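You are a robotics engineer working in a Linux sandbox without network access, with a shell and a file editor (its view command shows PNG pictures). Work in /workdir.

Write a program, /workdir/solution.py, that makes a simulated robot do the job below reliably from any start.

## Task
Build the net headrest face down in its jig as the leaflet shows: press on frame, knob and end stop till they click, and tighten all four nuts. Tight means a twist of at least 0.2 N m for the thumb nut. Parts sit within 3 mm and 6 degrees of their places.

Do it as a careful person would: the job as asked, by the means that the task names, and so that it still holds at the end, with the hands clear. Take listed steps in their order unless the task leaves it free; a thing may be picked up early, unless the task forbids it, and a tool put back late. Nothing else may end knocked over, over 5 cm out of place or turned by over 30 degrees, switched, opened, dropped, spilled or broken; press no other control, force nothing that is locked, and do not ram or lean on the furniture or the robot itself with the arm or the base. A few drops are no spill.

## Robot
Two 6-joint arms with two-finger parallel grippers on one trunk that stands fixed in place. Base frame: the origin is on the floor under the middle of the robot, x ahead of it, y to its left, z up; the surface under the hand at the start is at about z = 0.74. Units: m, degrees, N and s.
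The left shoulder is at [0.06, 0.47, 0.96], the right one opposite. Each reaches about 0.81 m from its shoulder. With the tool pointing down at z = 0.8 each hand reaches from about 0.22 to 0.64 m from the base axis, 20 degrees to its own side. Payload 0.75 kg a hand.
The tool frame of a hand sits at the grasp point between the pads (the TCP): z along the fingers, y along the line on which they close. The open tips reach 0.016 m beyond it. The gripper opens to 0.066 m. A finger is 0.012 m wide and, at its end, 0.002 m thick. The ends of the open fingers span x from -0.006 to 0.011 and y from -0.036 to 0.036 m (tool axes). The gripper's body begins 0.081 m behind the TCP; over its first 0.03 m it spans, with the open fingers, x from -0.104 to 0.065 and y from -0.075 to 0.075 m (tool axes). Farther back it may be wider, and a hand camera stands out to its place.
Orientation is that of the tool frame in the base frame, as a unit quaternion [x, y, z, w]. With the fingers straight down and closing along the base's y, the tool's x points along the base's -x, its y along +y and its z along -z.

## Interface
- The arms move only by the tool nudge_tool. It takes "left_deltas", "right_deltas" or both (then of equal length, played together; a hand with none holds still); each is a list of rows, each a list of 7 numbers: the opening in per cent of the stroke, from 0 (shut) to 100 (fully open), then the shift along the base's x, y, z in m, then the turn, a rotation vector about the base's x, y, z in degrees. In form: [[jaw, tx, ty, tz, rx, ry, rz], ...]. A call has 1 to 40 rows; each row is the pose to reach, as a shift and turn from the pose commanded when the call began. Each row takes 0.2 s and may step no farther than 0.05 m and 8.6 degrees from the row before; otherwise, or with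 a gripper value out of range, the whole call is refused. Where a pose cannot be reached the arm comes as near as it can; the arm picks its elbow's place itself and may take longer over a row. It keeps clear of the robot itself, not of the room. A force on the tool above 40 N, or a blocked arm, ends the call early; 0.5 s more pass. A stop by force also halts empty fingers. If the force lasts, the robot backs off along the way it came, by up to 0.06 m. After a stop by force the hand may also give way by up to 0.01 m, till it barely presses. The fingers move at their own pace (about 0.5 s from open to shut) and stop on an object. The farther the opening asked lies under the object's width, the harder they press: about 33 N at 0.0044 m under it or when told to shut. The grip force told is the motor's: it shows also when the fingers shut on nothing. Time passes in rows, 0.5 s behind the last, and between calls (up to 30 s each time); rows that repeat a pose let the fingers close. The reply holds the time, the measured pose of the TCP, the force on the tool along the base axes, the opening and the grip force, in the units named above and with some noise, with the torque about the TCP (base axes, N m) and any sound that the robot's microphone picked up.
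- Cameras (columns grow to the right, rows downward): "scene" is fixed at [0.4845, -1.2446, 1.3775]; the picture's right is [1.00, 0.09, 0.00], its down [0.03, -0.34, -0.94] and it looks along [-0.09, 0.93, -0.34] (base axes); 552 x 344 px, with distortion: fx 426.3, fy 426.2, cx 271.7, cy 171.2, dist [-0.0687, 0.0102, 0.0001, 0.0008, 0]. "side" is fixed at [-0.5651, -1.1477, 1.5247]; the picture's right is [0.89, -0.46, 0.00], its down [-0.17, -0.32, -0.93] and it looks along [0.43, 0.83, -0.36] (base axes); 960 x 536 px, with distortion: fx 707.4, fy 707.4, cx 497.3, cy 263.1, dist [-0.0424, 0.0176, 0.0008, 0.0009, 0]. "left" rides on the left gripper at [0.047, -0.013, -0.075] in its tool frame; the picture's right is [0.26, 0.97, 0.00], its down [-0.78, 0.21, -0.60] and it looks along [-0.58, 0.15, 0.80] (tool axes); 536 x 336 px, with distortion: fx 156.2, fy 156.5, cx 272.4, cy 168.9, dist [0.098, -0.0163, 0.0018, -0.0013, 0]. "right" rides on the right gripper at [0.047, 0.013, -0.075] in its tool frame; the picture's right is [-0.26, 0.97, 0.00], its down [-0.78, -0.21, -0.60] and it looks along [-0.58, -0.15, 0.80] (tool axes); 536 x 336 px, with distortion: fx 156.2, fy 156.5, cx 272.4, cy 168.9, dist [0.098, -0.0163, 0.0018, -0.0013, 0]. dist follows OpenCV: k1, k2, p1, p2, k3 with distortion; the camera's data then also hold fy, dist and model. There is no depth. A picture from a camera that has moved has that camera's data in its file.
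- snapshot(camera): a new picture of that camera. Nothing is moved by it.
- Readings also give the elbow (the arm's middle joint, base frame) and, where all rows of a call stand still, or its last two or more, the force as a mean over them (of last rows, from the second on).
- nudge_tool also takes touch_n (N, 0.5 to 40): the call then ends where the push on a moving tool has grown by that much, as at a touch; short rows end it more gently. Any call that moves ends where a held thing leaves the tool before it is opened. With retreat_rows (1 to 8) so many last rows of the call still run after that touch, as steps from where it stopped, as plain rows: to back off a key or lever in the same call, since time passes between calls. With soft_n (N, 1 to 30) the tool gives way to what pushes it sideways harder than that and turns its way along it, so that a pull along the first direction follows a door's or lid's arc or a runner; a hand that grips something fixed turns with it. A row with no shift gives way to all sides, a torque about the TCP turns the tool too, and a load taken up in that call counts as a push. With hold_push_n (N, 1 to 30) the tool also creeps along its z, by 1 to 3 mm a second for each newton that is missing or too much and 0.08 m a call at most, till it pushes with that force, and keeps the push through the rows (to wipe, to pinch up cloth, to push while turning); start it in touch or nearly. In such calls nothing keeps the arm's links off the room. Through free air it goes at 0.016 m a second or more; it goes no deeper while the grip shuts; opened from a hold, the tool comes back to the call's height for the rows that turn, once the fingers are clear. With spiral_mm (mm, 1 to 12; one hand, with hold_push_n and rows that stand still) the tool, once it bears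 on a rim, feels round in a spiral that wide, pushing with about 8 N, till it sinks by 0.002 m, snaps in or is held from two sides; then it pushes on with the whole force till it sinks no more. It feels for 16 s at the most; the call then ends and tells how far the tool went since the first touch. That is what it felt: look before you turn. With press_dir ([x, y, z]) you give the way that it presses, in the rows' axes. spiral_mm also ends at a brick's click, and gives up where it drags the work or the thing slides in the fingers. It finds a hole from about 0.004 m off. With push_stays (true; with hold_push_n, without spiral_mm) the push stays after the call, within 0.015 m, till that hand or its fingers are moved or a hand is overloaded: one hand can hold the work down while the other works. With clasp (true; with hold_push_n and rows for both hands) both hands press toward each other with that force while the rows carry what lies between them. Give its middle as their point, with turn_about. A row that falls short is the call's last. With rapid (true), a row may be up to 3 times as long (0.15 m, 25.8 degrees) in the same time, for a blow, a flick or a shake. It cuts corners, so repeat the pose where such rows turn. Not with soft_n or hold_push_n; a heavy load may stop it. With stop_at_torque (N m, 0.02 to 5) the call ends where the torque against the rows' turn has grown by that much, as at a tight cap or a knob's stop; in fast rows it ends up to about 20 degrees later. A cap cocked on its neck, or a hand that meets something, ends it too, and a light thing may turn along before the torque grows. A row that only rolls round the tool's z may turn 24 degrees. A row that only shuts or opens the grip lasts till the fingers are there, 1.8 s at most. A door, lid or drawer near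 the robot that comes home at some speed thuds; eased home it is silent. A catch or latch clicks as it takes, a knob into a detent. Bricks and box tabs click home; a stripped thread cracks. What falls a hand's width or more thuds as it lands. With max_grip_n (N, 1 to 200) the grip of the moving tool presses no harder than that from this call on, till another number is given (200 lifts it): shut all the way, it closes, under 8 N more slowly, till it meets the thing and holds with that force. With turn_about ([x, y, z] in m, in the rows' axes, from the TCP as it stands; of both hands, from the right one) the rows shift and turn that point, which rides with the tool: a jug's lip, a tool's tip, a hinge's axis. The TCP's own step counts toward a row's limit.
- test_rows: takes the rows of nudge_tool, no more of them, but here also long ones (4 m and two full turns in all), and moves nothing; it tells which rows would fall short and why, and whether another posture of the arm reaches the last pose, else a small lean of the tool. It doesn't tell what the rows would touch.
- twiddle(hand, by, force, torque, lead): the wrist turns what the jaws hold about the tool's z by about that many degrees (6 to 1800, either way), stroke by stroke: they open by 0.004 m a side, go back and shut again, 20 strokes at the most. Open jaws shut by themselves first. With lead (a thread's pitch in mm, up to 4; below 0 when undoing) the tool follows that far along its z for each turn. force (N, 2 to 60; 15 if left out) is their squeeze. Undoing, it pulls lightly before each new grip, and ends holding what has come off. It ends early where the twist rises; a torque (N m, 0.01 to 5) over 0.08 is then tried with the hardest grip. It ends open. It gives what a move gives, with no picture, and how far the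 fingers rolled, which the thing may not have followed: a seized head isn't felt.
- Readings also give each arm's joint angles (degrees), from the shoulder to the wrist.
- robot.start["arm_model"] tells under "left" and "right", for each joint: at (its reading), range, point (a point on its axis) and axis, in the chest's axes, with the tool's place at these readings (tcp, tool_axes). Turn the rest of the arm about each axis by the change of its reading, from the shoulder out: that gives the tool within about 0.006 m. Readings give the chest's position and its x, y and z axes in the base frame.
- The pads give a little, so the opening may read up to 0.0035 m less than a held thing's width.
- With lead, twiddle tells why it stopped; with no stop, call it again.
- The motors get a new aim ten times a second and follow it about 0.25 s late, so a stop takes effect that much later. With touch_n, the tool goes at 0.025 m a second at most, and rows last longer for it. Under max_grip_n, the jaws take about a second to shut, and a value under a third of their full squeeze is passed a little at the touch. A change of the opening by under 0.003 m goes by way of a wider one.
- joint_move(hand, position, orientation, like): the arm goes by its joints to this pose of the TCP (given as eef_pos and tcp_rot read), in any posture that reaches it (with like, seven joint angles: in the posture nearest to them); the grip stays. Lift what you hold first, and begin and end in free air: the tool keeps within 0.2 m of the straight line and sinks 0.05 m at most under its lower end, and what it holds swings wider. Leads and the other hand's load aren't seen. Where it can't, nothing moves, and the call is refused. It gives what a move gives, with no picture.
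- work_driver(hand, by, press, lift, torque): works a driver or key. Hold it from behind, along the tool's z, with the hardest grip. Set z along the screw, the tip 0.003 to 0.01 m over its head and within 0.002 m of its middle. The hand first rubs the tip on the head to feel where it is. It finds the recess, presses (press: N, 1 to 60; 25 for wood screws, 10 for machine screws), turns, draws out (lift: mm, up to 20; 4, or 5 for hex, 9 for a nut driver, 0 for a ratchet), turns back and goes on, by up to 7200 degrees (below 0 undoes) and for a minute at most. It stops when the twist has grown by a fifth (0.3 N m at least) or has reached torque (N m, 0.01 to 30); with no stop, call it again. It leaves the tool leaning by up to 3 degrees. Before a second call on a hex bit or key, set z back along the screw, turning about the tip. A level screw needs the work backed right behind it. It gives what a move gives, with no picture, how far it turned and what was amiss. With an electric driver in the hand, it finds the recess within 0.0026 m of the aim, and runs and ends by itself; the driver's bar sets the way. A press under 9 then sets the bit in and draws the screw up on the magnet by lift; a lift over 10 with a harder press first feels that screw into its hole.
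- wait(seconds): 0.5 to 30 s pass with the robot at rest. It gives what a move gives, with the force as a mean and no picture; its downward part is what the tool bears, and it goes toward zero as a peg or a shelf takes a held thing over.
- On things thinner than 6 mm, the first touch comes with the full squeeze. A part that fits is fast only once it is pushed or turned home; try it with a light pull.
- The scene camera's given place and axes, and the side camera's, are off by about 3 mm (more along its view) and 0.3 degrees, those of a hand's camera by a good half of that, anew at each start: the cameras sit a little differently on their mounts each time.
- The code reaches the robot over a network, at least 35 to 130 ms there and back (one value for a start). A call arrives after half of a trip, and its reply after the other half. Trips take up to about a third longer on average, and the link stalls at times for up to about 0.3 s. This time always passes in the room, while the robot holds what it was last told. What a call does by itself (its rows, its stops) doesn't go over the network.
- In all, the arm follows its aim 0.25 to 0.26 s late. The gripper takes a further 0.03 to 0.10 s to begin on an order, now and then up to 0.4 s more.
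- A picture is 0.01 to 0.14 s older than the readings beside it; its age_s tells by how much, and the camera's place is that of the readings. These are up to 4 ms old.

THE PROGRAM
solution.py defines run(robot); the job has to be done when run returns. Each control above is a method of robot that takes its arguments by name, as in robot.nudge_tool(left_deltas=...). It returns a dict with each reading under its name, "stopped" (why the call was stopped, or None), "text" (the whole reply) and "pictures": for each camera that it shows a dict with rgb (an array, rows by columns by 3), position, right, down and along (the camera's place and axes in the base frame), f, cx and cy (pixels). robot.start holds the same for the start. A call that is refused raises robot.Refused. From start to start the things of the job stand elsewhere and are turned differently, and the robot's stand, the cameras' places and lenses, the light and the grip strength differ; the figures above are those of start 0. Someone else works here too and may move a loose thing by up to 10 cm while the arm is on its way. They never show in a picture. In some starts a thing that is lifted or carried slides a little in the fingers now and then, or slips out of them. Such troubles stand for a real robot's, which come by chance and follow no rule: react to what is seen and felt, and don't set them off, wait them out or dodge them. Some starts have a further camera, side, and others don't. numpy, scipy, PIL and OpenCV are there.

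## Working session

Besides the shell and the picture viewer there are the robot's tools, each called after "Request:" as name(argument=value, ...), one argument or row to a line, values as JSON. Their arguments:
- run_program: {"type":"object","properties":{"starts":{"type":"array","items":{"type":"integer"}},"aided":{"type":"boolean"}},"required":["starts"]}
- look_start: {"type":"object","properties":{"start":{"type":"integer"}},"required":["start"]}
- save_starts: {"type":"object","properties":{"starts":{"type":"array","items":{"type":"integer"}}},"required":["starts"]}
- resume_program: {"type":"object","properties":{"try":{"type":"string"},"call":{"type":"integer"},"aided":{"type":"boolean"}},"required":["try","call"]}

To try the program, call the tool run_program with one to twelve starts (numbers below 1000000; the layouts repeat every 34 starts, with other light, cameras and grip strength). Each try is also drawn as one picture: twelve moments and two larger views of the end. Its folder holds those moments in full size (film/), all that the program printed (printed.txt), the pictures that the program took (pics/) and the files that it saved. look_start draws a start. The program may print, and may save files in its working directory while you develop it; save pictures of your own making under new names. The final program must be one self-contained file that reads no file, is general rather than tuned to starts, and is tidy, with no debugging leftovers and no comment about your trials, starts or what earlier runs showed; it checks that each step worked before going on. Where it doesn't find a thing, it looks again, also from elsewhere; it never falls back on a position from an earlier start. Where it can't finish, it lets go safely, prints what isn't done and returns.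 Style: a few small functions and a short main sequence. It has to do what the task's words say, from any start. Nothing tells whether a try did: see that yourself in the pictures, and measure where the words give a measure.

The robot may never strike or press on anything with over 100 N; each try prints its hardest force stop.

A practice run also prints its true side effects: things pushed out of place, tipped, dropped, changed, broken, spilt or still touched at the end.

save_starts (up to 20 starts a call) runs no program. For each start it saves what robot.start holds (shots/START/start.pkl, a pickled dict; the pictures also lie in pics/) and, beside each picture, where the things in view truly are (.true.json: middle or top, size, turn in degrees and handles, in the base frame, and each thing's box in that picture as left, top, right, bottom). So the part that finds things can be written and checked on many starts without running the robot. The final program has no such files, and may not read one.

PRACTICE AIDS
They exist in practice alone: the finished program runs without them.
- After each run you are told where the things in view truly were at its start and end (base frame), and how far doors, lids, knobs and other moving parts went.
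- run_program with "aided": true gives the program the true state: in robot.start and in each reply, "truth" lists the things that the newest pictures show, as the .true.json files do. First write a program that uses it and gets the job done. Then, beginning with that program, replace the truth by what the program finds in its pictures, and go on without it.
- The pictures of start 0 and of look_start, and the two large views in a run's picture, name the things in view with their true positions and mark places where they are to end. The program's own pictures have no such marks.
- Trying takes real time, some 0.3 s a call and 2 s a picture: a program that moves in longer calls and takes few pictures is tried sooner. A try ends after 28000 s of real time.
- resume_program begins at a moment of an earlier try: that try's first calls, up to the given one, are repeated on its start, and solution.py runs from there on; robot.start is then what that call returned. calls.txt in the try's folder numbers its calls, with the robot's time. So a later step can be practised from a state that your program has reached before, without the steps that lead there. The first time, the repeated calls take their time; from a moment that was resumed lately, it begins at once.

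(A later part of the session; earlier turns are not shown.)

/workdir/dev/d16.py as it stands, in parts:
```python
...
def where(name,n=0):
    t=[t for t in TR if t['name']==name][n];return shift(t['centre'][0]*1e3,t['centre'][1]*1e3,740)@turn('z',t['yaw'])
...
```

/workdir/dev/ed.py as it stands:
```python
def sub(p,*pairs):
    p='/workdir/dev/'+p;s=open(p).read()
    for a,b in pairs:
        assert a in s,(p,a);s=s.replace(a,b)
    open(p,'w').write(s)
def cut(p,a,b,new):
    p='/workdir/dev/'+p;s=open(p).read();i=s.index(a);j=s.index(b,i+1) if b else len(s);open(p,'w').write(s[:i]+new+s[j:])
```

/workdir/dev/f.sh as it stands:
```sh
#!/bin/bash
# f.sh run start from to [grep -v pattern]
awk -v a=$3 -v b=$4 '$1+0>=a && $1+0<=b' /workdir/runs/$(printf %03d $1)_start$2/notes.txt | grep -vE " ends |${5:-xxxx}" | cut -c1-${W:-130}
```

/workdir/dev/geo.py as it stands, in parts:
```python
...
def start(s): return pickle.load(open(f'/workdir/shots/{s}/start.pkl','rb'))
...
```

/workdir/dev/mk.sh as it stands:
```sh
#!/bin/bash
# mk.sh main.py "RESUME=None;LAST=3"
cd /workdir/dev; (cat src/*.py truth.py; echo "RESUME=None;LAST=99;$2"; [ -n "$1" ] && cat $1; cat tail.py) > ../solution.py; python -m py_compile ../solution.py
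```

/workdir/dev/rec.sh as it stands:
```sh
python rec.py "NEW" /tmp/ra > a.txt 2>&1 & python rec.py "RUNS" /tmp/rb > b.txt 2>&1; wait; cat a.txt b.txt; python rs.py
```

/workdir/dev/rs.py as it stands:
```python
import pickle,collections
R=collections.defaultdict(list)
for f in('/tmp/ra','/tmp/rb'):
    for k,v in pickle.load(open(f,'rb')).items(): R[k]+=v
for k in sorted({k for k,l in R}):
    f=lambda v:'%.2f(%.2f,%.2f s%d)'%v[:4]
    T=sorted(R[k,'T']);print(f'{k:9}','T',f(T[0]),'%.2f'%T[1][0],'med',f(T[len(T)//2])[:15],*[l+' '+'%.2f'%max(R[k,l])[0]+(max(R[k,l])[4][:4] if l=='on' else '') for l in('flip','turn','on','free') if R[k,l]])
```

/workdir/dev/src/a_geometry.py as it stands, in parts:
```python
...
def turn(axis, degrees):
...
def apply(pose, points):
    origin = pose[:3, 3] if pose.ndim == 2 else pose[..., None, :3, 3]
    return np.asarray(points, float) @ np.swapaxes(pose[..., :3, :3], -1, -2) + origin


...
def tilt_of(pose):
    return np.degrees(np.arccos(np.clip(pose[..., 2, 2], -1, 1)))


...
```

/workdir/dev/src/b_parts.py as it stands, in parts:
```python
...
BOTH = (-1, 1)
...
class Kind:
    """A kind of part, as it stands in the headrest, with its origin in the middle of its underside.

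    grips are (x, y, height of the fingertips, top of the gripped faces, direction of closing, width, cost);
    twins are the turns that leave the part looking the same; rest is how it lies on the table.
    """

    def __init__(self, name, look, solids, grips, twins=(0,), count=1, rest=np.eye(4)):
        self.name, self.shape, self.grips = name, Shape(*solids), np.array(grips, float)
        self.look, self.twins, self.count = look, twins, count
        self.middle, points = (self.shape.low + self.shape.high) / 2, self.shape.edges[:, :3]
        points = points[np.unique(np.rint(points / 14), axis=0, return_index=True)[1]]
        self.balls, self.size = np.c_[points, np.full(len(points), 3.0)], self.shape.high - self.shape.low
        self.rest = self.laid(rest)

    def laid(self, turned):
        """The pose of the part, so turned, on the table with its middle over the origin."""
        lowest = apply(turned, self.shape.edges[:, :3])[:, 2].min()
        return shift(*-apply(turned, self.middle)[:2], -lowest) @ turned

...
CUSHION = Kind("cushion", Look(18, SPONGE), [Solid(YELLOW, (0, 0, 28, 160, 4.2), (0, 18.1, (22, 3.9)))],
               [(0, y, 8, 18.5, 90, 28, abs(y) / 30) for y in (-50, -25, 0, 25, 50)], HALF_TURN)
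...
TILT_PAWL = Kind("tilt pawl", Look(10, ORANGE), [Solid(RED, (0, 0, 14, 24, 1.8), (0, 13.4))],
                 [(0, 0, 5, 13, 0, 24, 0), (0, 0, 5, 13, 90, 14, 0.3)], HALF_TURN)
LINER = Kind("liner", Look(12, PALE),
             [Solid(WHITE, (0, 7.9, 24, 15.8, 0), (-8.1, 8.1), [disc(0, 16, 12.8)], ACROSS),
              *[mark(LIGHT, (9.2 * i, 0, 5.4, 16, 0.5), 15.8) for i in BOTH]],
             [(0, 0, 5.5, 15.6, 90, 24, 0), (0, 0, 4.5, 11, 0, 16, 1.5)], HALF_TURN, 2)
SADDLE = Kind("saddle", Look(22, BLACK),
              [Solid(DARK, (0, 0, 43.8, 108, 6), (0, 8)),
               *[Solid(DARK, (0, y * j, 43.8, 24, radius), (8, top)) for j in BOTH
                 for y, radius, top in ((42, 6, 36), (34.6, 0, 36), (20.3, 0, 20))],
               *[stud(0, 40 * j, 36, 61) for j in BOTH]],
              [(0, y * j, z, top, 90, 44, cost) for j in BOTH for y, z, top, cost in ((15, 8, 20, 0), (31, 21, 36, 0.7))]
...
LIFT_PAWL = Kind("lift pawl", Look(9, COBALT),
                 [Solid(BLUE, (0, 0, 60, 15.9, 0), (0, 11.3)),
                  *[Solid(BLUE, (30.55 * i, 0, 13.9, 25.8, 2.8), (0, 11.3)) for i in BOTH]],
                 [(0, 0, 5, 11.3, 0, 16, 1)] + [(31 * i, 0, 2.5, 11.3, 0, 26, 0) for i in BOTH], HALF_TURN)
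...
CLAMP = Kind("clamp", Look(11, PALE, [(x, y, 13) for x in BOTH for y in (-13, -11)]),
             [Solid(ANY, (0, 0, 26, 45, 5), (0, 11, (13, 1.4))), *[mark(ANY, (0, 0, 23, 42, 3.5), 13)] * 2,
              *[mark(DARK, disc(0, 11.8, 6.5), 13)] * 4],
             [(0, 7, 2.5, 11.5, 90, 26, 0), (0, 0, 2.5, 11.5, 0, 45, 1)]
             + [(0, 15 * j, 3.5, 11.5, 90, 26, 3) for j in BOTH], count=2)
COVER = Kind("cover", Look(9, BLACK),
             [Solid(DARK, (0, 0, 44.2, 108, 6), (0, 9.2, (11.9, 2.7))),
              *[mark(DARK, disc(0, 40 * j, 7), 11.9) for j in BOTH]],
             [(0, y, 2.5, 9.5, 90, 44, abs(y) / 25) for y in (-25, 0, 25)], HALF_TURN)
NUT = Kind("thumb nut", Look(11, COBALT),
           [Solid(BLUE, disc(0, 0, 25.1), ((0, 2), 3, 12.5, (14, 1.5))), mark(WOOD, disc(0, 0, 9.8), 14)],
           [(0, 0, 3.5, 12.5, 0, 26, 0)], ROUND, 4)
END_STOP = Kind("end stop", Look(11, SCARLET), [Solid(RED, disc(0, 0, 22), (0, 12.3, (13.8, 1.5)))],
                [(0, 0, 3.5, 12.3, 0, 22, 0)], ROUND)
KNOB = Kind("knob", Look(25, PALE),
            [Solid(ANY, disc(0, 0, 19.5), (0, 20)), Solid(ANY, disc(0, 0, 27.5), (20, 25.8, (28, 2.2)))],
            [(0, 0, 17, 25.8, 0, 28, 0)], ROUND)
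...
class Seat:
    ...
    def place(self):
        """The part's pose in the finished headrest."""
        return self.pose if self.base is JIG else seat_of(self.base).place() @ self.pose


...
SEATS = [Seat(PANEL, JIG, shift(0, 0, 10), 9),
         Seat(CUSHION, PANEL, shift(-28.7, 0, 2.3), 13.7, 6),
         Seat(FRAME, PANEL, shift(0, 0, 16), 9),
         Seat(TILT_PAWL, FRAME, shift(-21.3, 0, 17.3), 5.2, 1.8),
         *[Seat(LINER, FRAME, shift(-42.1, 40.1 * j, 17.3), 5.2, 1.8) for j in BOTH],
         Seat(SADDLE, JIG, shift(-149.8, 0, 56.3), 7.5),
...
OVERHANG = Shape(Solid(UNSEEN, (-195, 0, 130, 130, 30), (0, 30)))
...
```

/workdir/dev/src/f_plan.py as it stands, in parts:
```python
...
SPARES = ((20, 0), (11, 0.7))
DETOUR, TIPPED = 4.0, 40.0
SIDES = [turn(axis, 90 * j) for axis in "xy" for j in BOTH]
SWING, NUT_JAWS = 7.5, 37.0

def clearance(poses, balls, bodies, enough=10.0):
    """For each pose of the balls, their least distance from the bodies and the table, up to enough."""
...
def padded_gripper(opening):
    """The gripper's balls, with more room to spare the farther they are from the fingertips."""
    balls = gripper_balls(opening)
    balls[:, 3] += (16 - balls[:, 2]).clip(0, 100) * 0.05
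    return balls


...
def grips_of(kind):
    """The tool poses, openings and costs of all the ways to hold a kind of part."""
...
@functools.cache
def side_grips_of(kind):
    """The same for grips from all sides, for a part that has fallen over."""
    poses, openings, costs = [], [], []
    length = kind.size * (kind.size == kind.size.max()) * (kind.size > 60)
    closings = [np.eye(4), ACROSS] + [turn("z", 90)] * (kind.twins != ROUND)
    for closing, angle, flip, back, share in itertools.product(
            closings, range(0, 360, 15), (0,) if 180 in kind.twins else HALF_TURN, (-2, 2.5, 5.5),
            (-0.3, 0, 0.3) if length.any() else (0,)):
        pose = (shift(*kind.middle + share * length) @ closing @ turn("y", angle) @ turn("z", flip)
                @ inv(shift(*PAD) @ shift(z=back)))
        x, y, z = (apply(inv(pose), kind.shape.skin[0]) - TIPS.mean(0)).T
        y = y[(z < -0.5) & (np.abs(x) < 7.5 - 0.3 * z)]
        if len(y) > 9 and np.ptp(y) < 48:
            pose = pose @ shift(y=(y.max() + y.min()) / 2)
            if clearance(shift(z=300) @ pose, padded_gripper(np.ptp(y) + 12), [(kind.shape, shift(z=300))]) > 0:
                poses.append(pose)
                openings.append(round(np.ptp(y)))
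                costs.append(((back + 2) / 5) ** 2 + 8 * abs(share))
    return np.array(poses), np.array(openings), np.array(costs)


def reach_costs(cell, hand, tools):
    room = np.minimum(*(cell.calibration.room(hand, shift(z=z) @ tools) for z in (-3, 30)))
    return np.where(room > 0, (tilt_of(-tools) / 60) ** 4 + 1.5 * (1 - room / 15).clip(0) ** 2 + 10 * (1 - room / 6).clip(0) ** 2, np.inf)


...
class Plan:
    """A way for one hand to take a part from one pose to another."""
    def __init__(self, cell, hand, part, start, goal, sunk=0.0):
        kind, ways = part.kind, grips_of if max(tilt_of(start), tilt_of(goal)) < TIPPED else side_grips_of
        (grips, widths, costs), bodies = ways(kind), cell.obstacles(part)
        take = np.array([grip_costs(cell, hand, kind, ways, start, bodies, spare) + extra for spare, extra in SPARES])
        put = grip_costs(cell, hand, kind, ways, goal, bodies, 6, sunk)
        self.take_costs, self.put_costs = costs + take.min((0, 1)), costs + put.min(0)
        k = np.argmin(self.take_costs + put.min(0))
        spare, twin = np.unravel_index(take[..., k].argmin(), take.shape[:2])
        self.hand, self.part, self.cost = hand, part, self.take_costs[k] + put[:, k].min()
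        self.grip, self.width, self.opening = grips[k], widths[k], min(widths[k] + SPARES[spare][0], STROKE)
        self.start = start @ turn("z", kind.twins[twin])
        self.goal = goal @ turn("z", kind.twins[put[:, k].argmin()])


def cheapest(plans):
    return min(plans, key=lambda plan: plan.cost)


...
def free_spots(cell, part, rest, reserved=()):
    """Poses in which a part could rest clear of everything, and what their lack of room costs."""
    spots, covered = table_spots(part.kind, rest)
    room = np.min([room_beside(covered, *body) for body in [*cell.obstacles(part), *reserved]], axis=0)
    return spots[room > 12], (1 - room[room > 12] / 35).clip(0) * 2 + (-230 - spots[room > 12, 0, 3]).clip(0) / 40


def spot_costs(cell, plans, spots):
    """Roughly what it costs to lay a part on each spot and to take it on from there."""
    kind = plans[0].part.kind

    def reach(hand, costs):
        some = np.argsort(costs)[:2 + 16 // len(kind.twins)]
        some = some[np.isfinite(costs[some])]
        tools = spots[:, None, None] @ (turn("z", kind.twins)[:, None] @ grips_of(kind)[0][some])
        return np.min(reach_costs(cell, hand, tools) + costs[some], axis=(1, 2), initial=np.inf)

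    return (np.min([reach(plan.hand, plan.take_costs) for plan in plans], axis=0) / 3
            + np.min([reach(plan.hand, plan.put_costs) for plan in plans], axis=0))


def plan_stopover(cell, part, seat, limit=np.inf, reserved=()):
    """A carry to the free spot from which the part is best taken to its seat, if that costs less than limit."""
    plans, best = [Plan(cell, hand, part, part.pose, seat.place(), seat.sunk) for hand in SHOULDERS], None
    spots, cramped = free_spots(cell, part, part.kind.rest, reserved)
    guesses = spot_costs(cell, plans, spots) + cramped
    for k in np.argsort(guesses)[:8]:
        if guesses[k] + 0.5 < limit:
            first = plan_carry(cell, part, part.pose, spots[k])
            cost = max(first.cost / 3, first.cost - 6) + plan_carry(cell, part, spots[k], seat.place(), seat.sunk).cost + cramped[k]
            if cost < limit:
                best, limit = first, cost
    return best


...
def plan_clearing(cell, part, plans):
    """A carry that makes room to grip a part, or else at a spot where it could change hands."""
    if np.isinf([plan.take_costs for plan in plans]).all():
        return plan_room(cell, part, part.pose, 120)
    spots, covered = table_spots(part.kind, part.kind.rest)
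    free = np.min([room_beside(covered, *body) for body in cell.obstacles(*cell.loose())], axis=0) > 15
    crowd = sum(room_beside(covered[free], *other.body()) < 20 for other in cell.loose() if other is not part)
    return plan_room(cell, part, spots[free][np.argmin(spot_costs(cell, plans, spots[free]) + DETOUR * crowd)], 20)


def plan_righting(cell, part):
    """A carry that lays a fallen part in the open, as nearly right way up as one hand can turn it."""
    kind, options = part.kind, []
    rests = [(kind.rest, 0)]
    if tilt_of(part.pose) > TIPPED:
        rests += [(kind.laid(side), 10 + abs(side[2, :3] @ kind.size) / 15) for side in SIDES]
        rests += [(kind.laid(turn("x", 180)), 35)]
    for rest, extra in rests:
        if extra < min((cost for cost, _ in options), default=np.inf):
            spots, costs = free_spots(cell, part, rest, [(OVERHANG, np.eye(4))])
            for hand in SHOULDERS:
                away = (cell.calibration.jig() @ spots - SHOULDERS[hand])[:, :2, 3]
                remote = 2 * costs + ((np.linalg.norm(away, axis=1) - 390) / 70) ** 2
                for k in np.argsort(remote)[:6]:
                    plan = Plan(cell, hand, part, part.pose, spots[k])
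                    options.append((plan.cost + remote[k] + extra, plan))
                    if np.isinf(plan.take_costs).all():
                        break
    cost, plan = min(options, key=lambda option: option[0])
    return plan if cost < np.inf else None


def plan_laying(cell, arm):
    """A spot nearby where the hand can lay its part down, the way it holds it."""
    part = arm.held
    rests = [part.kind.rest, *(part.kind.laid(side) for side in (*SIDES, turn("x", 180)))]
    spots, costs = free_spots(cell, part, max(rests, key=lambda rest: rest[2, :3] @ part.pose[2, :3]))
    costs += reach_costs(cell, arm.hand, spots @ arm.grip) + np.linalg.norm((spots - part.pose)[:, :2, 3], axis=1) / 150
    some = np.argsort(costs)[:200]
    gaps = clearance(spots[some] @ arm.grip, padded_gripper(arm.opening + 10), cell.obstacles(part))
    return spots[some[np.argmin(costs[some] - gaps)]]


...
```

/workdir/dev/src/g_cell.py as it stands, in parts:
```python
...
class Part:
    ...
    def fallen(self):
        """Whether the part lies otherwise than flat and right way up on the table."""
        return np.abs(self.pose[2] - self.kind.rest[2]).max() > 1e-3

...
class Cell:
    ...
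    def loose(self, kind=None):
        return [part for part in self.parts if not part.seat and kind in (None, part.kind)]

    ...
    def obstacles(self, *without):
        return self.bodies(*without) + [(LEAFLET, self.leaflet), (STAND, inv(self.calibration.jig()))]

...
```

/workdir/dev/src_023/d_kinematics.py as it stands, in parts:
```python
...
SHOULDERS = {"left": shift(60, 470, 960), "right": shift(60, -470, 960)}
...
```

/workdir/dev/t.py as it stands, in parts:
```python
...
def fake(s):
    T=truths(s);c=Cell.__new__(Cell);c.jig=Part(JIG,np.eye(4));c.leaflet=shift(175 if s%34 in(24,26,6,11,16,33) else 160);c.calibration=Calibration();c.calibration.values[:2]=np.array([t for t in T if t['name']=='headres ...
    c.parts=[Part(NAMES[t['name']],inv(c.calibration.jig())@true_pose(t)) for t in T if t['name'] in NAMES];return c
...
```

```bash
cd /workdir/dev; cat > q.py <<'E'
from ed import *
sub('src/f_plan.py',('''def side_grips_of(kind):
    """The same for grips from all sides, for a part that has fallen over."""
    poses, openings, costs = [], [], []
''','''def all_grips_of(kind):
    """The same with grips from all other sides too, for a part that has fallen over."""
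    poses, openings, costs = map(list, grips_of(kind))
'''),("costs.append(((back + 2) / 5) ** 2 + 8 * abs(share))","costs.append(1 + ((back + 2) / 5) ** 2 + 8 * abs(share))"),("openings.append(round(np.ptp(y)))","openings.append(int(np.ptp(y)))"),
("DETOUR, TIPPED = 4.0, 40.0\nSIDES = [turn(axis, 90 * j) for axis in \"xy\" for j in BOTH]\n","DETOUR = 4.0\n"),
("grips_of if max(tilt_of(start), tilt_of(goal)) < TIPPED else side_grips_of","all_grips_of if part.fallen() else grips_of"),
("        self.grip, self.width,","        self.grips = turn(\"z\", kind.twins)[:, None] @ grips\n        self.grip, self.width,"))
cut('src/f_plan.py','def spot_costs','def plan_stopover','''def spot_costs(cell, plans, spots, costs):
    """Roughly what it costs to have a part on each spot in a hand, given each plan's costs of its grips."""
    options = []
    for plan, own in zip(plans, costs):
        own = np.broadcast_to(own, plan.grips.shape[:2]).ravel()
        some = np.argsort(own)[:16 + 2 * len(plan.grips)]
        tools = spots[:, None] @ plan.grips.reshape(-1, 4, 4)[some]
        total = reach_costs(cell, plan.hand, tools) + own[some]
        tools, total = tools[range(len(spots)), total.argmin(1)], total.min(1)
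        if (reached := np.isfinite(total)).any():
            total[reached] += 5 * (clearance(tools[reached], padded_gripper(30), cell.obstacles(plan.part), 1) < -1)
        options.append(total)
    return np.min(options, axis=0)


def stopover_costs(cell, plans, spots):
    """Roughly what it costs to lay a part on each spot and to take it on from there."""
    return (spot_costs(cell, plans, spots, [plan.take_costs for plan in plans]) / 3
            + spot_costs(cell, plans, spots, [plan.put_costs for plan in plans]))


''')
sub('src/f_plan.py',("guesses = spot_costs(","guesses = stopover_costs("),("np.argmin(spot_costs(","np.argmin(stopover_costs("))
cut('src/f_plan.py','def plan_righting','def plan_laying','''def plan_righting(cell, part):
    """A carry that lays a fallen part in the open, right way up or else so that the next carry can turn it further."""
    plans, onward = [Plan(cell, hand, part, part.pose, part.pose) for hand in SHOULDERS], 0
    for rests in part.kind.rests:
        options, leans = [(np.inf, None)], []
        for rest in rests:
            tools = rest @ plans[0].grips
            lean = np.where(clearance(tools, padded_gripper(30), []) > 0, (tilt_of(-tools) / 60) ** 4, np.inf)
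            spots, guesses = free_spots(cell, part, rest, [(OVERHANG, np.eye(4))])
            guesses += spot_costs(cell, plans, spots, [plan.take_costs + lean for plan in plans])
            guesses += spot_costs(cell, plans, spots, [onward + lean] * 2)
            for k in np.argsort(guesses)[:min(4, np.isfinite(guesses).sum())]:
                there = [Plan(cell, hand, part, part.pose, spots[k]) for hand in SHOULDERS]
                cost = cheapest(there).cost + min((plan.put_costs + onward).min() for plan in there)
                options.append((cost + guesses[k] + apply(rest, part.kind.middle)[2] / 4, cheapest(there)))
            leans.append(lean.min(0))
        if plan := min(options, key=lambda option: option[0])[1]:
            return plan
        onward = np.min(leans, axis=0)
    return None


''')
sub('src/f_plan.py',('''    rests = [part.kind.rest, *(part.kind.laid(side) for side in (*SIDES, turn("x", 180)))]
    spots, costs = free_spots(cell, part, max(rests, key=lambda rest: rest[2, :3] @ part.pose[2, :3]))
''','''    rests = [rest @ turn("z", twin) for rests in part.kind.rests for rest in rests for twin in part.kind.twins]
    spots, costs = free_spots(cell, part, max(rests, key=lambda rest: rest[2, :3] @ part.pose[2, :3]))
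'''))
sub('src/b_parts.py',("        self.rest = self.laid(rest)\n","""        self.rest, sides = self.laid(rest), [self.laid(turn(axis, 90 * j)) for axis in "xy" for j in BOTH]
        self.rests = [self.rest], sides[::min(len(twins), 4)], [self.laid(turn("x", 180))]
"""),("rest is how it lies on the table.","rest is how it lies on the table, and rests are\n    all the ways that it can: right way up, on a side and upside down."))
E
python q.py; cat > t3.py <<'E'
from t import *
rng=np.random.default_rng(1)
for s in eval(sys.argv[1]):
  for k in (END_STOP,NUT,TILT_PAWL,CLAMP,LIFT_PAWL,LINER,KNOB,COVER,CUSHION,SADDLE):
    c=fake(s)
    for seat in SEATS:
        if seat.kind is k: break
        if c.loose(seat.kind): p=c.loose(seat.kind)[0];p.pose=seat.place();p.seat=seat
    p=c.loose(k)[0];spots,_=free_spots(c,p,k.rests[2][0] if k is not SADDLE else k.rests[1][rng.integers(2)]);spots=spots[(abs(spots[:,1,3])<300)&(spots[:,0,3]<0)];p.pose=spots[rng.integers(len(spots))];o=[];t0=time.time()
    for n in range(6):
        if not p.fallen(): break
        pl=plan_righting(c,p)
        if not pl: o.append('XX');break
        p.pose=pl.goal;o.append(f'{pl.hand[0]}{tilt_of(-pl.start@pl.grip):.0f},{tilt_of(-pl.goal@pl.grip):.0f}>{tilt_of(p.pose):.0f}/{pl.cost:.0f}')
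    print(s,k.name,*o,'%.0fs'%(time.time()-t0),flush=True)
E
(timeout 550 python t3.py "[16,8]") > a.txt 2>&1 & (timeout 550 python t3.py "[2,0]") > b.txt 2>&1; wait; cat a.txt b.txt
```

```text
16 end stop XX 9s
16 thumb nut r45,46>90/3 r51,40>0/3 11s
16 tilt pawl l45,45>90/4 l45,45>0/4 4s
16 clamp l45,45>90/4 l50,40>0/3 8s
16 lift pawl r30,60>90/4 r58,32>0/2 5s
16 liner l0,0>180/2 l45,45>90/3 l45,45>0/3 11s
16 knob r45,46>90/2 r46,45>0/3 14s
16 cover l30,60>90/4 l58,32>0/2 6s
16 cushion l45,45>90/2 l58,32>0/2 5s
16 saddle l45,45>0/2 3s
8 end stop l45,46>90/4 l46,45>0/4 7s
8 thumb nut r45,46>90/3 r51,40>0/3 6s
8 tilt pawl l45,45>90/3 l50,40>0/2 3s
8 clamp r45,45>90/4 r50,40>0/3 4s
8 lift pawl r30,60>90/4 r58,32>0/2 4s
8 liner l45,45>90/3 l45,45>0/3 4s
8 knob r45,46>90/3 r46,45>0/2 7s
8 cover r30,60>90/4 r58,32>0/2 4s
8 cushion l30,60>90/2 l58,32>0/2 3s
8 saddle l42,48>0/7 1s
2 end stop l45,46>90/4 l46,45>0/4 10s
2 thumb nut r45,46>90/3 r51,40>0/3 10s
2 tilt pawl r45,45>90/4 r45,45>0/4 4s
2 clamp l30,60>90/3 l58,32>0/2 5s
2 lift pawl r30,60>90/4 r58,32>0/2 5s
2 liner r45,45>90/3 r45,45>0/3 6s
2 knob r45,46>90/2 r46,45>0/2 9s
2 cover r30,60>90/4 r58,32>0/2 4s
2 cushion l45,45>90/2 l58,32>0/2 5s
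2 saddle l58,32>0/2 2s
0 end stop l45,46>90/4 l46,45>0/4 9s
0 thumb nut l45,46>90/3 l51,40>0/3 8s
0 tilt pawl l45,45>90/3 l50,40>0/2 4s
0 clamp l45,45>90/3 l50,40>0/3 5s
0 lift pawl r30,60>90/4 r58,32>0/2 5s
0 liner r45,45>90/3 r45,45>0/3 4s
0 knob r45,46>90/3 r46,45>0/2 10s
0 cover r30,60>90/4 r58,32>0/2 4s
0 cushion l45,45>90/2 l58,32>0/2 4s
0 saddle l42,48>0/7 2s
```

```bash
cd /workdir/dev; (timeout 400 python t.py "[2,3,9,18]") > a.txt 2>&1 & (timeout 400 python t.py "[24,27,7,31]") > b.txt 2>&1; wait; cat a.txt b.txt; ./mk.sh main5.py "TIGHT=0;AIDED=1;MODES={50:'flip',49:'flip',16:'flip',45:'drop',39:'drop',44:'drop',46:'drop'}"; timeout 250 python mock.py 39
```

```text
    panel   cushion frame   pawl    liner   liner   saddle  pawl    post    clamp   clamp   cover   nut     nut     nut     nut     stop    knob   
  2 l-32/18 r+40/15 r-40CCC*16 r-40/12 r-32/6  l-39*12 r-16/1  r-16/1  r+16C6  r-40/2  l-40*9  r-16/0  r-24/0  l-32*1  ? ? r-08/0  r-24/0  38
  3 l-40/14 r+40/15 r+47C*22 r-40/10 r-48/6  l-39/12 r-24/1  r+08/1  r+16/6  r-40/2  l-40*9  r-16/0  r-24/0  l-32/2  ? ? r-08/0  l-32/1  21
  9 l-16/1  l-32*2  l-16/2  l-24*1  l-32/1  l-16*0  r-32/2  r-32/2  l-32CC*3  r-48/5  l-08*0  r-24/1  l-24/1  l-16/0  ? ? r-16/0  l-08/0  26
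 18 l-16/2  l-32*2  l-24/2  l-24*1  l-32*1  l-16*0  r-32/5  r-32/2  l-16C*1  r-48*5  l-16/0  r-24/1  l-24/1  l-16*0  ? ? r-16/0  l-08/0  40
    panel   cushion frame   pawl    liner   liner   saddle  pawl    post    clamp   clamp   cover   nut     nut     nut     nut     stop    knob   
 24 l-08/0  r-40/3  l+00C0  r-32/2  r-24/1  l+08/1  r-08/0  r-16C1  r-32/3  l-08/0  l-08/0  r-08/0  l-08/0  l-08/0  ? ? r-08/0  l-08/0  20
 27 l-39C13 r+24/3  r-40CC*5  r-16/1  r-16/0  r+32/4  r-08/0  r-16/1  r-08/0  r-08/0  l-32/8  r-08/0  r-08/0  l-32/1  ? ? r-08/0  l-32/1  26
  7 l-40/15 r+40/15 r-40CCC*15 r-39/10 r-48/6  l-39*12 r-24/1  r+08/1  r+16/6  r-24/6  l-40*9  r-16/0  r-24/1  l-32/1  ? ? r-08/0  r-24/0  26
 31 r-16/7  r+24/3  r-32*2  r-08/1  r-08/0  r+00/1  r-08/0  r-16/1  r-16/0  r-08/0  r-08/1  r-08/0  r-08/0  r-08*0  ? ? r-16/0  r-16/0  17
763 1247s ALL DONE
mock 39 done at 1247 s, cpu 79
```

Request:
run_program(
  starts=[50,49,45,39,44,37],
  aided=true,
)

```text
start 50: the program ran to its end; ended at 167 s after 72 calls; force stops 0; side effects: none; picture: runs/024_start50/film.png
truly, at the start (base frame, m): net panel middle [0.43, 0.328, 0.751], turned 1.0 degrees; neck cushion middle [0.402, -0.224, 0.751], turned 174.0 degrees; tilt pawl middle [0.623, -0.411, 0.747], turned -80.0 degrees; collar saddle middle [0.56, -0.154, 0.77], turned -47.0 degrees; lift pawl middle [0.275, -0.4, 0.746], turned -56.0 degrees; headrest post middle [0.433, -0.325, 0.752], turned -90.0 degrees; collar cover middle [0.348, -0.117, 0.746], turned -60.0 degrees; pivot liner middle [0.214, -0.174, 0.748], turned -168.0 degrees; pivot clamp middle [0.365, 0.167, 0.746], turned 160.0 degrees; pivot liner middle [0.273, 0.082, 0.748], turned 165.0 degrees; pivot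 clamp middle [0.244, 0.181, 0.746], turned 43.0 degrees; headrest frame middle [0.404, 0.533, 0.769], turned 162.0 degrees; coat knob middle [0.303, -0.023, 0.754], turned -7.0 degrees; end stop middle [0.251, -0.114, 0.747], turned 75.0 degrees; thumb nut middle [0.262, -0.162, 0.747], turned -111.0 degrees; thumb nut middle [0.243, 0.341, 0.747], turned -6.0 degrees
truly, at the end (base frame, m): net panel middle [0.43, 0.328, 0.751], turned 1.0 degrees; neck cushion middle [0.402, -0.224, 0.751], turned 174.0 degrees; tilt pawl middle [0.623, -0.411, 0.747], turned -80.0 degrees; collar saddle middle [0.56, -0.154, 0.77], turned -47.0 degrees; lift pawl middle [0.275, -0.4, 0.746], turned -56.0 degrees; headrest post middle [0.433, -0.325, 0.752], turned -90.0 degrees; collar cover middle [0.348, -0.117, 0.746], turned -60.0 degrees; pivot clamp middle [0.365, 0.167, 0.746], turned 160.0 degrees; pivot liner middle [0.273, 0.082, 0.748], turned 165.0 degrees; pivot clamp middle [0.244, 0.181, 0.746], turned 43.0 degrees; headrest frame middle [0.404, 0.533, 0.769], turned 162.0 degrees; coat knob middle [0.303, -0.023, 0.754], turned -7.0 degrees; end stop middle [0.251, -0.114, 0.747], turned 75.0 degrees; thumb nut middle [0.262, -0.162, 0.747], turned -111.0 degrees; thumb nut middle [0.243, 0.341, 0.747], turned -6.0 degrees; thumb nut middle [0.253, -0.333, 0.747], turned -178.0 degrees
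72 167s Traceback (most recent call last):
  File "solution.py", line 1928, in run
    try: _run(DEV['robot'])
         ~~~~^^^^^^^^^^^^^^
  File "solution.py", line 1850, in run
    if DEV['mode']=='flip': return flips(cell)
                                   ~~~~~^^^^^^
  File "solution.py", line 1824, in flips
    for rests in ([k.laid(s) for s in sorted(SIDES,key=lambda s:abs(s[2,:3]@k.size))[:2]],[k.laid(turn('x',180))])[:1 if k is SADDLE else 2]:
                                             ^^^^^
NameError: name 'SIDES' is not defined. Did you mean: 'ASIDES'?

start 49: the program ran to its end; ended at 182 s after 72 calls; force stops 0; side effects: none; picture: runs/024_start49/film.png
truly, at the start (base frame, m): net panel middle [0.503, 0.196, 0.751], turned 3.0 degrees; neck cushion middle [0.394, -0.546, 0.751], turned -156.0 degrees; tilt pawl middle [0.33, -0.397, 0.747], turned 33.0 degrees; collar saddle middle [0.589, -0.255, 0.77], turned -179.0 degrees; lift pawl middle [0.357, -0.291, 0.746], turned 172.0 degrees; headrest post middle [0.483, -0.425, 0.752], turned -90.0 degrees; collar cover middle [0.453, -0.275, 0.746], turned 82.0 degrees; pivot liner middle [0.339, -0.207, 0.748], turned 101.0 degrees; pivot clamp middle [0.321, -0.095, 0.746], turned 144.0 degrees; pivot liner middle [0.439, -0.183, 0.748], turned -115.0 degrees; pivot clamp middle [0.358, 0.094, 0.746], turned 172.0 degrees; headrest frame middle [0.469, 0.448, 0.769], turned -59.0 degrees; coat knob middle [0.29, 0.19, 0.754], turned 7.0 degrees; end stop middle [0.379, -0.131, 0.747], turned -40.0 degrees; thumb nut middle [0.314, 0.029, 0.747], turned -108.0 degrees; thumb nut middle [0.283, -0.351, 0.747], turned -77.0 degrees
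truly, at the end (base frame, m): net panel middle [0.503, 0.196, 0.751], turned 3.0 degrees; neck cushion middle [0.394, -0.546, 0.751], turned -156.0 degrees; tilt pawl middle [0.33, -0.397, 0.747], turned 33.0 degrees; collar saddle middle [0.589, -0.255, 0.77], turned -179.0 degrees; lift pawl middle [0.357, -0.291, 0.746], turned 172.0 degrees; headrest post middle [0.483, -0.425, 0.752], turned -90.0 degrees; collar cover middle [0.453, -0.275, 0.746], turned 82.0 degrees; pivot liner middle [0.339, -0.207, 0.748], turned 101.0 degrees; pivot clamp middle [0.321, -0.095, 0.746], turned 144.0 degrees; pivot liner middle [0.439, -0.183, 0.748], turned -115.0 degrees; pivot clamp middle [0.358, 0.094, 0.746], turned 172.0 degrees; headrest frame middle [0.469, 0.448, 0.769], turned -59.0 degrees; coat knob middle [0.29, 0.19, 0.754], turned 7.0 degrees; end stop middle [0.379, -0.131, 0.747], turned -40.0 degrees; thumb nut middle [0.314, 0.029, 0.747], turned -108.0 degrees; thumb nut middle [0.283, -0.351, 0.747], turned -77.0 degrees
72 182s Traceback (most recent call last):
  File "solution.py", line 1928, in run
    try: _run(DEV['robot'])
         ~~~~^^^^^^^^^^^^^^
  File "solution.py", line 1850, in run
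    if DEV['mode']=='flip': return flips(cell)
                                   ~~~~~^^^^^^
  File "solution.py", line 1824, in flips
    for rests in ([k.laid(s) for s in sorted(SIDES,key=lambda s:abs(s[2,:3]@k.size))[:2]],[k.laid(turn('x',180))])[:1 if k is SADDLE else 2]:
                                             ^^^^^
NameError: name 'SIDES' is not defined. Did you mean: 'ASIDES'?

start 45: the program ran to its end; ended at 1437 s after 616 calls; force stops 0; side effects: none; picture: runs/024_start45/film.png
truly, at the start (base frame, m): net panel middle [0.41, 0.3, 0.751], turned -2.0 degrees; neck cushion middle [0.53, -0.231, 0.751], turned 177.0 degrees; tilt pawl middle [0.373, -0.175, 0.747], turned 27.0 degrees; collar saddle middle [0.526, -0.132, 0.771], turned -11.0 degrees; lift pawl middle [0.26, -0.333, 0.746], turned 152.0 degrees; headrest post middle [0.433, -0.325, 0.752], turned -90.0 degrees; collar cover middle [0.26, -0.097, 0.746], turned 5.0 degrees; pivot liner middle [0.324, -0.174, 0.748], turned 85.0 degrees; pivot clamp middle [0.338, 0.175, 0.747], turned -94.0 degrees; pivot liner middle [0.418, -0.126, 0.748], turned 36.0 degrees; headrest frame middle [0.425, 0.462, 0.769], turned 4.0 degrees; end stop middle [0.276, -0.234, 0.747], turned 168.0 degrees; thumb nut middle [0.248, -0.024, 0.747], turned -64.0 degrees; leaflet middle [0.717, 0.158, 0.873], turned -86.0 degrees
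truly, at the end (base frame, m): net panel middle [0.481, 0.069, 0.761], turned -90.0 degrees; neck cushion middle [0.452, 0.07, 0.763], turned -90.0 degrees; collar saddle middle [0.33, 0.071, 0.826], turned -90.0 degrees; headrest post middle [0.433, -0.325, 0.752], turned -90.0 degrees; collar cover middle [0.26, -0.097, 0.746], turned 5.0 degrees; pivot clamp middle [0.522, 0.481, 0.747], turned 38.0 degrees; pivot clamp middle [0.236, 0.286, 0.746], turned 146.0 degrees; headrest frame middle [0.481, 0.069, 0.795], turned -90.0 degrees; end stop middle [0.276, -0.234, 0.747], turned 168.0 degrees; thumb nut middle [0.432, 0.44, 0.747], turned 116.0 degrees; thumb nut middle [0.355, 0.414, 0.747], turned -93.0 degrees; thumb nut middle [0.489, 0.386, 0.747], turned -44.0 degrees; chair leg middle [0.251, -0.75, 0.759], turned 90.0 degrees; chair leg middle [0.324, -0.753, 0.759], turned 91.0 degrees; leaflet middle [0.717, 0.158, 0.873], turned -86.0 degrees; chair leg middle [0.178, -0.753, 0.759], turned 89.0 degrees
153 386s TROUBLE the left arm was held up (None)
581 1338s TROUBLE the knob isn't where it was
616 1437s TROUBLE no hand gets a grip on the lift pawl

start 39: the program ran to its end; ended at 2554 s after 1143 calls; force stops 0; side effects: head nut1 on the floor; picture: runs/024_start39/film.png
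truly, at the start (base frame, m): net panel middle [0.534, 0.27, 0.751], turned -5.0 degrees; neck cushion middle [0.532, -0.27, 0.751], turned 169.0 degrees; tilt pawl middle [0.485, -0.178, 0.747], turned -122.0 degrees; collar saddle middle [0.637, -0.171, 0.771], turned -4.0 degrees; lift pawl middle [0.343, -0.109, 0.746], turned 92.0 degrees; headrest post middle [0.483, -0.375, 0.752], turned -90.0 degrees; collar cover middle [0.338, -0.192, 0.746], turned -5.0 degrees; pivot liner middle [0.344, -0.396, 0.748], turned -92.0 degrees; pivot clamp middle [0.339, 0.246, 0.746], turned 129.0 degrees; pivot liner middle [0.268, -0.084, 0.748], turned -56.0 degrees; pivot clamp middle [0.287, 0.033, 0.746], turned -140.0 degrees; headrest frame middle [0.501, 0.464, 0.769], turned 14.0 degrees; coat knob middle [0.339, 0.165, 0.754], turned 81.0 degrees; end stop middle [0.328, -0.456, 0.747], turned 123.0 degrees; thumb nut middle [0.271, 0.265, 0.747], turned 21.0 degrees; thumb nut middle [0.327, -0.35, 0.747], turned -68.0 degrees
truly, at the end (base frame, m): net panel middle [0.531, 0.02, 0.761], turned -90.0 degrees; neck cushion middle [0.502, 0.019, 0.763], turned 90.0 degrees; tilt pawl middle [0.509, 0.02, 0.79], turned -91.0 degrees; collar saddle middle [0.38, 0.019, 0.826], turned 90.0 degrees; lift pawl middle [0.378, 0.02, 0.81], turned 90.0 degrees; headrest post middle [0.398, 0.019, 0.813], turned -90.0 degrees; collar cover middle [0.38, 0.02, 0.839], turned 89.0 degrees; pivot liner middle [0.489, -0.02, 0.791], turned 90.0 degrees; pivot clamp middle [0.489, -0.032, 0.805], turned -90.0 degrees; pivot liner middle [0.488, 0.06, 0.791], turned 90.0 degrees; pivot clamp middle [0.489, 0.072, 0.805], turned 88.0 degrees; headrest frame middle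 [0.531, 0.02, 0.795], turned -90.0 degrees; coat knob middle [0.339, 0.165, 0.754], turned 81.0 degrees; end stop middle [0.328, -0.456, 0.747], turned 123.0 degrees; thumb nut middle [0.489, 0.084, 0.825], turned 65.0 degrees; thumb nut middle [0.38, -0.02, 0.858], turned 84.0 degrees
134 346s TROUBLE the left arm was held up (stopped in row 8 (left hand): the held thing left the tool; the commanded 
451 1012s TROUBLE the right arm was held up (stopped in row 9 (right hand): the held thing left the tool; the commande
539 1223s TROUBLE the lift pawl isn't where it was
858 1922s TROUBLE the thumb nut isn't where it was
solution.py:1706: UserWarning: Gimbal lock detected. Setting third angle to zero since it is not possible to uniquely determine all angles.
  move_aside(cell, plan)
1143 2554s TROUBLE the thumb nut isn't to be seen

start 44: the program ran to its end; ended at 2771 s after 1345 calls; force stops 1, the hardest at 44 N; side effects: none; picture: runs/024_start44/film.png
truly, at the start (base frame, m): net panel middle [0.619, 0.29, 0.751], turned -2.0 degrees; neck cushion middle [0.59, -0.272, 0.751], turned 2.0 degrees; tilt pawl middle [0.301, -0.091, 0.747], turned 133.0 degrees; collar saddle middle [0.607, -0.197, 0.77], turned 159.0 degrees; lift pawl middle [0.361, -0.194, 0.746], turned -26.0 degrees; headrest post middle [0.533, -0.375, 0.752], turned -90.0 degrees; collar cover middle [0.429, -0.237, 0.746], turned -91.0 degrees; pivot liner middle [0.356, -0.312, 0.748], turned -108.0 degrees; pivot clamp middle [0.472, 0.192, 0.746], turned 15.0 degrees; pivot liner middle [0.348, 0.032, 0.748], turned -90.0 degrees; pivot clamp middle [0.379, 0.236, 0.746], turned 55.0 degrees; headrest frame middle [0.508, 0.449, 0.769], turned 3.0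 degrees; coat knob middle [0.305, 0.369, 0.754], turned 136.0 degrees; end stop middle [0.469, -0.464, 0.747], turned -40.0 degrees; thumb nut middle [0.381, -0.083, 0.747], turned -99.0 degrees; thumb nut middle [0.441, -0.124, 0.747], turned 104.0 degrees
truly, at the end (base frame, m): net panel middle [0.573, 0.02, 0.766], turned -86.0 degrees; neck cushion middle [0.547, 0.017, 0.77], turned 94.0 degrees; tilt pawl middle [0.554, 0.018, 0.796], turned -86.0 degrees; collar saddle middle [0.425, 0.007, 0.835], turned 94.0 degrees; lift pawl middle [0.424, 0.007, 0.818], turned -86.0 degrees; headrest post middle [0.445, 0.008, 0.821], turned -86.0 degrees; collar cover middle [0.426, 0.007, 0.847], turned 94.0 degrees; pivot liner middle [0.537, -0.023, 0.798], turned 94.0 degrees; pivot clamp middle [0.532, 0.069, 0.813], turned 94.0 degrees; pivot liner middle [0.532, 0.057, 0.799], turned -86.0 degrees; pivot clamp middle [0.539, -0.036, 0.813], turned -86.0 degrees; headrest frame middle [0.576, 0.02, 0.8], turned -86.0 degrees; coat knob middle [0.399, 0.11, 0.754], turned 164.0 degrees; end stop middle [0.358, 0.002, 0.848], turned -128.0 degrees; thumb nut middle [0.422, 0.047, 0.866], turned 121.0 degrees; thumb nut middle [0.54, -0.047, 0.832], turned 129.0 degrees
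287 678s TROUBLE the tilt pawl has slid too far in the fingers
958 2095s TROUBLE the thumb nut doesn't go into its place
1179 2523s TROUBLE the left arm was held up (stopped in row 6 (left hand): the force on the tool passed its limit at 44
1183 2529s TROUBLE the knob isn't where it was
1329 2721s TROUBLE the knob doesn't go into its place
1338 2748s TROUBLE the knob isn't where it was
1345 2771s TROUBLE the knob isn't where it was

start 37: the program ran to its end; ended at 1515 s after 676 calls; force stops 2, the hardest at 50 N; side effects: head nut0 on the floor; picture: runs/024_start37/film.png
truly, at the start (base frame, m): net panel middle [0.537, 0.209, 0.751], turned 2.0 degrees; neck cushion middle [0.62, -0.333, 0.751], turned -3.0 degrees; tilt pawl middle [0.443, -0.408, 0.747], turned -23.0 degrees; collar saddle middle [0.654, -0.246, 0.771], turned 11.0 degrees; lift pawl middle [0.472, -0.333, 0.746], turned -80.0 degrees; headrest post middle [0.583, -0.425, 0.752], turned -90.0 degrees; collar cover middle [0.518, -0.233, 0.746], turned -23.0 degrees; pivot liner middle [0.424, -0.244, 0.748], turned 95.0 degrees; pivot clamp middle [0.511, 0.064, 0.746], turned -24.0 degrees; pivot liner middle [0.371, -0.139, 0.748], turned -58.0 degrees; pivot clamp middle [0.397, 0.101, 0.747], turned -69.0 degrees; headrest frame middle [0.553, 0.414, 0.769], turned 32.0 degrees; coat knob middle [0.362, 0.304, 0.754], turned -57.0 degrees; end stop middle [0.387, -0.429, 0.747], turned 34.0 degrees; thumb nut middle [0.401, -0.023, 0.747], turned -171.0 degrees; thumb nut middle [0.376, 0.034, 0.747], turned -139.0 degrees
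truly, at the end (base frame, m): net panel middle [0.631, -0.029, 0.761], turned -90.0 degrees; neck cushion middle [0.603, -0.03, 0.763], turned 90.0 degrees; tilt pawl middle [0.61, -0.029, 0.79], turned 91.0 degrees; collar saddle middle [0.513, -0.033, 0.826], turned 90.0 degrees; lift pawl middle [0.51, -0.033, 0.81], turned 90.0 degrees; headrest post middle [0.498, -0.032, 0.814], turned -90.0 degrees; collar cover middle [0.513, -0.032, 0.839], turned 90.0 degrees; pivot liner middle [0.588, -0.07, 0.791], turned -90.0 degrees; pivot clamp middle [0.588, 0.023, 0.805], turned 89.0 degrees; pivot liner middle [0.588, 0.01, 0.791], turned -90.0 degrees; pivot clamp middle [0.588, -0.083, 0.805], turned -90.0 degrees; headrest frame middle [0.631, -0.029, 0.795], turned -90.0 degrees; coat knob middle [0.362, 0.304, 0.754], turned -57.0 degrees; end stop middle [0.387, -0.429, 0.747], turned 34.0 degrees; thumb nut middle [0.136, 0.257, 0.007], turned 3.0 degrees; thumb nut middle [0.588, 0.035, 0.825], turned -36.0 degrees
519 1056s TROUBLE the left arm was held up (stopped in row 5 (left hand): the force on the tool passed its limit at 50
531 1072s TROUBLE the left arm was held up (stopped in row 4 (left hand): the force on the tool passed its limit at 40
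579 1209s TROUBLE the thumb nut doesn't sit right
657 1419s TROUBLE the thumb nut doesn't sit right
676 1515s TROUBLE the right arm doesn't reach
```

```bash
cd /workdir/dev; W=170 ./f.sh 24 37 500 545 "truth"; echo; W=200 ./f.sh 24 45 145 156 truth; ./f.sh 24 45 540 620 "truth|held"
```

```text
501 1020s held [0.3 -0.2 -0.0 0.2 -0.9 0.0] 0.66 [0.6 -0.1 -0.7 0.4 -2.1 0.1] 0.68
504 1030s held [0.3 -0.1 -0.1 0.1 0.1 0.0] 0.64 [0.8 -0.0 -1.0 0.2 -0.2 0.1] 0.68
506 1033s held [0.3 -0.1 -0.1 0.1 -0.4 0.0] 0.63 [0.8 0.0 -1.0 0.1 -1.2 0.0] 0.64
508 1034s held [0.3 -0.1 -0.1 0.1 -0.5 -0.0] 0.65 [1.0 0.0 -1.3 0.3 -1.3 0.1] 0.66
509 1037s in [0.0 0.0] [0.3 -0.3 4.7 -0.3 0.2 -0.0] 12
511 1038s held [0.2 -0.1 -0.1 -0.1 -0.3 -0.0] 0.67 [0.6 0.1 -0.8 -0.3 -1.5 -0.1] 0.68
511 1038s down [-0.4 -0.2 4.9 -0.3 -0.1 -0.4] 5 0
514 1042s rest [0.3 -0.1 0.8 -0.6 2.6 -0.0] 0.71
514 1042s == step 15 thumb nut cpu 97
514 1042s plan thumb nut left 1.04 [-1.9 0.0 21.5] [-0.0 0.0 164.0] [-149.8 40.0 105.3]
517 1054s seen [0.5 -0.1 0.1 0.0 0.0 0.3] 0.62
518 1056s REPLY nudge_tool stopped in row 5 (left hand): the force on the tool passed its limit at 50 N (the readings are from after the stop); the commanded pose is now 
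519 1056s REPLY joint_move None | stops so far: 1, the hardest at 50 N
519 1056s TROUBLE the left arm was held up (stopped in row 5 (left hand): the force on the tool passed its limit at 50
519 1056s == step 15 thumb nut cpu 97
519 1056s plan thumb nut left 1.05 [-1.9 0.0 21.5] [-0.0 0.0 164.0] [-149.8 40.0 105.3]
520 1059s REPLY nudge_tool None | stops so far: 1, the hardest at 50 N
521 1059s seen [-0.2 -0.2 0.2 -0.0 -0.1 -0.2] 0.59
522 1061s REPLY nudge_tool None | stops so far: 1, the hardest at 50 N
523 1061s seen [0.1 -0.0 0.4 -0.0 -0.0 -0.2] 0.57
524 1063s REPLY nudge_tool None | stops so far: 1, the hardest at 50 N
525 1063s seen [-0.1 0.1 0.3 -0.1 -0.1 -0.1] 0.66
526 1065s REPLY nudge_tool None | stops so far: 1, the hardest at 50 N
526 1065s at grip [1.1 -1.0 0.3 0.1 -0.2 -0.0]
527 1066s REPLY nudge_tool None | stops so far: 1, the hardest at 50 N
527 1066s width 24.30 26.00 [3.5 1.4 -1.1 0.1 0.2 1.1]
528 1069s REPLY nudge_tool None | stops so far: 1, the hardest at 50 N
529 1069s held [-0.9 0.2 -0.1 0.1 1.6 -0.0] 0.12 [1.6 -0.1 17.4 -0.2 -2.3 0.0] 0.56
530 1071s REPLY nudge_tool stopped in row 4 (left hand): the force on the tool passed its limit at 40 N (the readings are from after the stop); the commanded pose is now 
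531 1072s REPLY joint_move None | stops so far: 2, the hardest at 50 N
531 1072s TROUBLE the left arm was held up (stopped in row 4 (left hand): the force on the tool passed its limit at 40
531 1072s == step 15 thumb nut cpu 99
532 1073s REPLY nudge_tool None | stops so far: 2, the hardest at 50 N
533 1075s REPLY nudge_tool None | stops so far: 2, the hardest at 50 N
534 1081s REPLY nudge_tool None | stops so far: 2, the hardest at 50 N
535 1085s REPLY nudge_tool None | stops so far: 2, the hardest at 50 N
537 1090s REPLY nudge_tool None | stops so far: 2, the hardest at 50 N
538 1095s REPLY nudge_tool None | stops so far: 2, the hardest at 50 N
540 1102s REPLY nudge_tool None | stops so far: 2, the hardest at 50 N
541 1102s fallen thumb nut 178:1.49 3:1.41 [-227.5 11.8 9.4]
542 1120s REPLY nudge_tool None | stops so far: 2, the hardest at 50 N
543 1124s REPLY nudge_tool None | stops so far: 2, the hardest at 50 N
545 1129s REPLY nudge_tool None | stops so far: 2, the hardest at 50 N

145 360s held [2.2 -0.2 -0.7 -1.5 -0.6 -0.7] 0.84 [3.3 -0.4 -1.4 -0.9 -0.2 -0.4] 0.93
148 370s held [0.5 -0.2 -0.1 -0.1 0.3 -0.0] 0.47 [1.0 -0.2 -0.3 0.2 0.2 0.1] 0.47
151 375s plan cushion left 1.59 [0.0 7.6 24.5] [90.0 0.0 -148.0] [-136.6 244.7 0.0]
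153 386s TROUBLE the left arm was held up (None)
153 386s == step 1 cushion cpu 57
153 386s plan cushion left 1.59 [0.0 7.6 24.5] [90.0 0.0 -148.0] [-136.6 244.7 0.0]
155 395s seen [2.7 0.2 0.2 0.0 0.1 0.3] 0.51
541 1212s true part lift pawl [-92.0 1.0 16.0] 0 0.80 0.84
549 1240s true part lift pawl [-92.0 1.0 16.0] 0 0.77 1.61
549 1240s plan clamp left 0.49 [-0.0 2.3 19.4] [-90.0 0.0 -164.0] [42.9 410.2 0.0]
551 1255s seen [1.0 0.7 -0.2 0.1 -0.0 -1.4] 0.62
553 1257s seen [0.3 -0.4 -0.3 -0.1 -0.0 -1.1] 0.64
555 1259s seen [-0.8 -0.0 -1.3 -0.1 0.0 0.1] 0.64
556 1261s at grip [-1.2 0.9 -0.5 0.1 0.1 -0.1]
557 1262s width 25.30 26.00 [-1.1 1.4 -0.5 0.3 0.1 -0.1]
564 1278s plan thumb nut left 0.41 [-0.2 0.0 20.7] [-0.0 0.0 172.0] [9.5 314.6 0.0]
566 1297s seen [0.3 -0.1 -0.1 -0.0 0.0 -0.3] 0.61
568 1299s seen [0.5 -0.2 -0.3 0.0 0.0 0.0] 0.52
570 1301s seen [-0.1 0.1 -0.1 -0.0 -0.0 0.0] 0.52
571 1303s at grip [-0.1 -0.3 -0.5 -0.0 0.0 0.3]
572 1304s width 24.40 26.00 [0.4 -0.5 -0.3 -0.1 -0.1 0.3]
579 1319s plan knob left 0.00 [3.2 0.0 33.6] [-0.0 0.0 -172.0] [-121.1 247.9 0.0]
581 1338s seen [-7.5 1.9 -0.0 -0.0 0.0 0.4] 0.19
581 1338s TROUBLE the knob isn't where it was
581 1338s == step 7 lift pawl cpu 170
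585 1344s found knob 1.51 [-256.5 9.8] -0.25
585 1344s plan thumb nut left 0.05 [3.2 0.0 20.1] [-0.0 0.0 -172.0] [-47.0 368.9 0.0]
588 1374s seen [-0.1 -0.4 0.1 -0.0 0.0 0.1] 0.67
590 1376s seen [-0.3 0.3 -0.2 0.0 0.0 0.0] 0.63
592 1378s seen [-0.1 0.0 -0.1 0.0 -0.0 0.0] 0.72
593 1380s at grip [-0.1 0.3 0.1 0.1 0.3 -0.2]
594 1381s width 24.60 26.00 [0.0 -0.2 0.3 -0.0 0.3 -0.4]
601 1395s plan thumb nut left 0.05 [3.2 0.0 20.1] [-0.0 0.0 -172.0] [-125.9 344.6 0.0]
603 1415s seen [0.1 2.3 -0.2 0.0 -0.0 0.1] 0.56
605 1418s seen [0.2 -0.3 -0.1 -0.0 0.0 -0.3] 0.68
607 1419s seen [-0.3 0.2 -0.3 0.0 -0.0 -0.1] 0.62
608 1422s at grip [0.8 -2.0 1.9 -0.4 -0.1 0.1]
609 1423s width 24.80 26.00 [1.2 -2.5 2.1 -0.5 -0.2 0.1]
616 1437s TROUBLE no hand gets a grip on the lift pawl
616 1437s == step 7 lift pawl cpu 213
616 1437s end cpu 213
```

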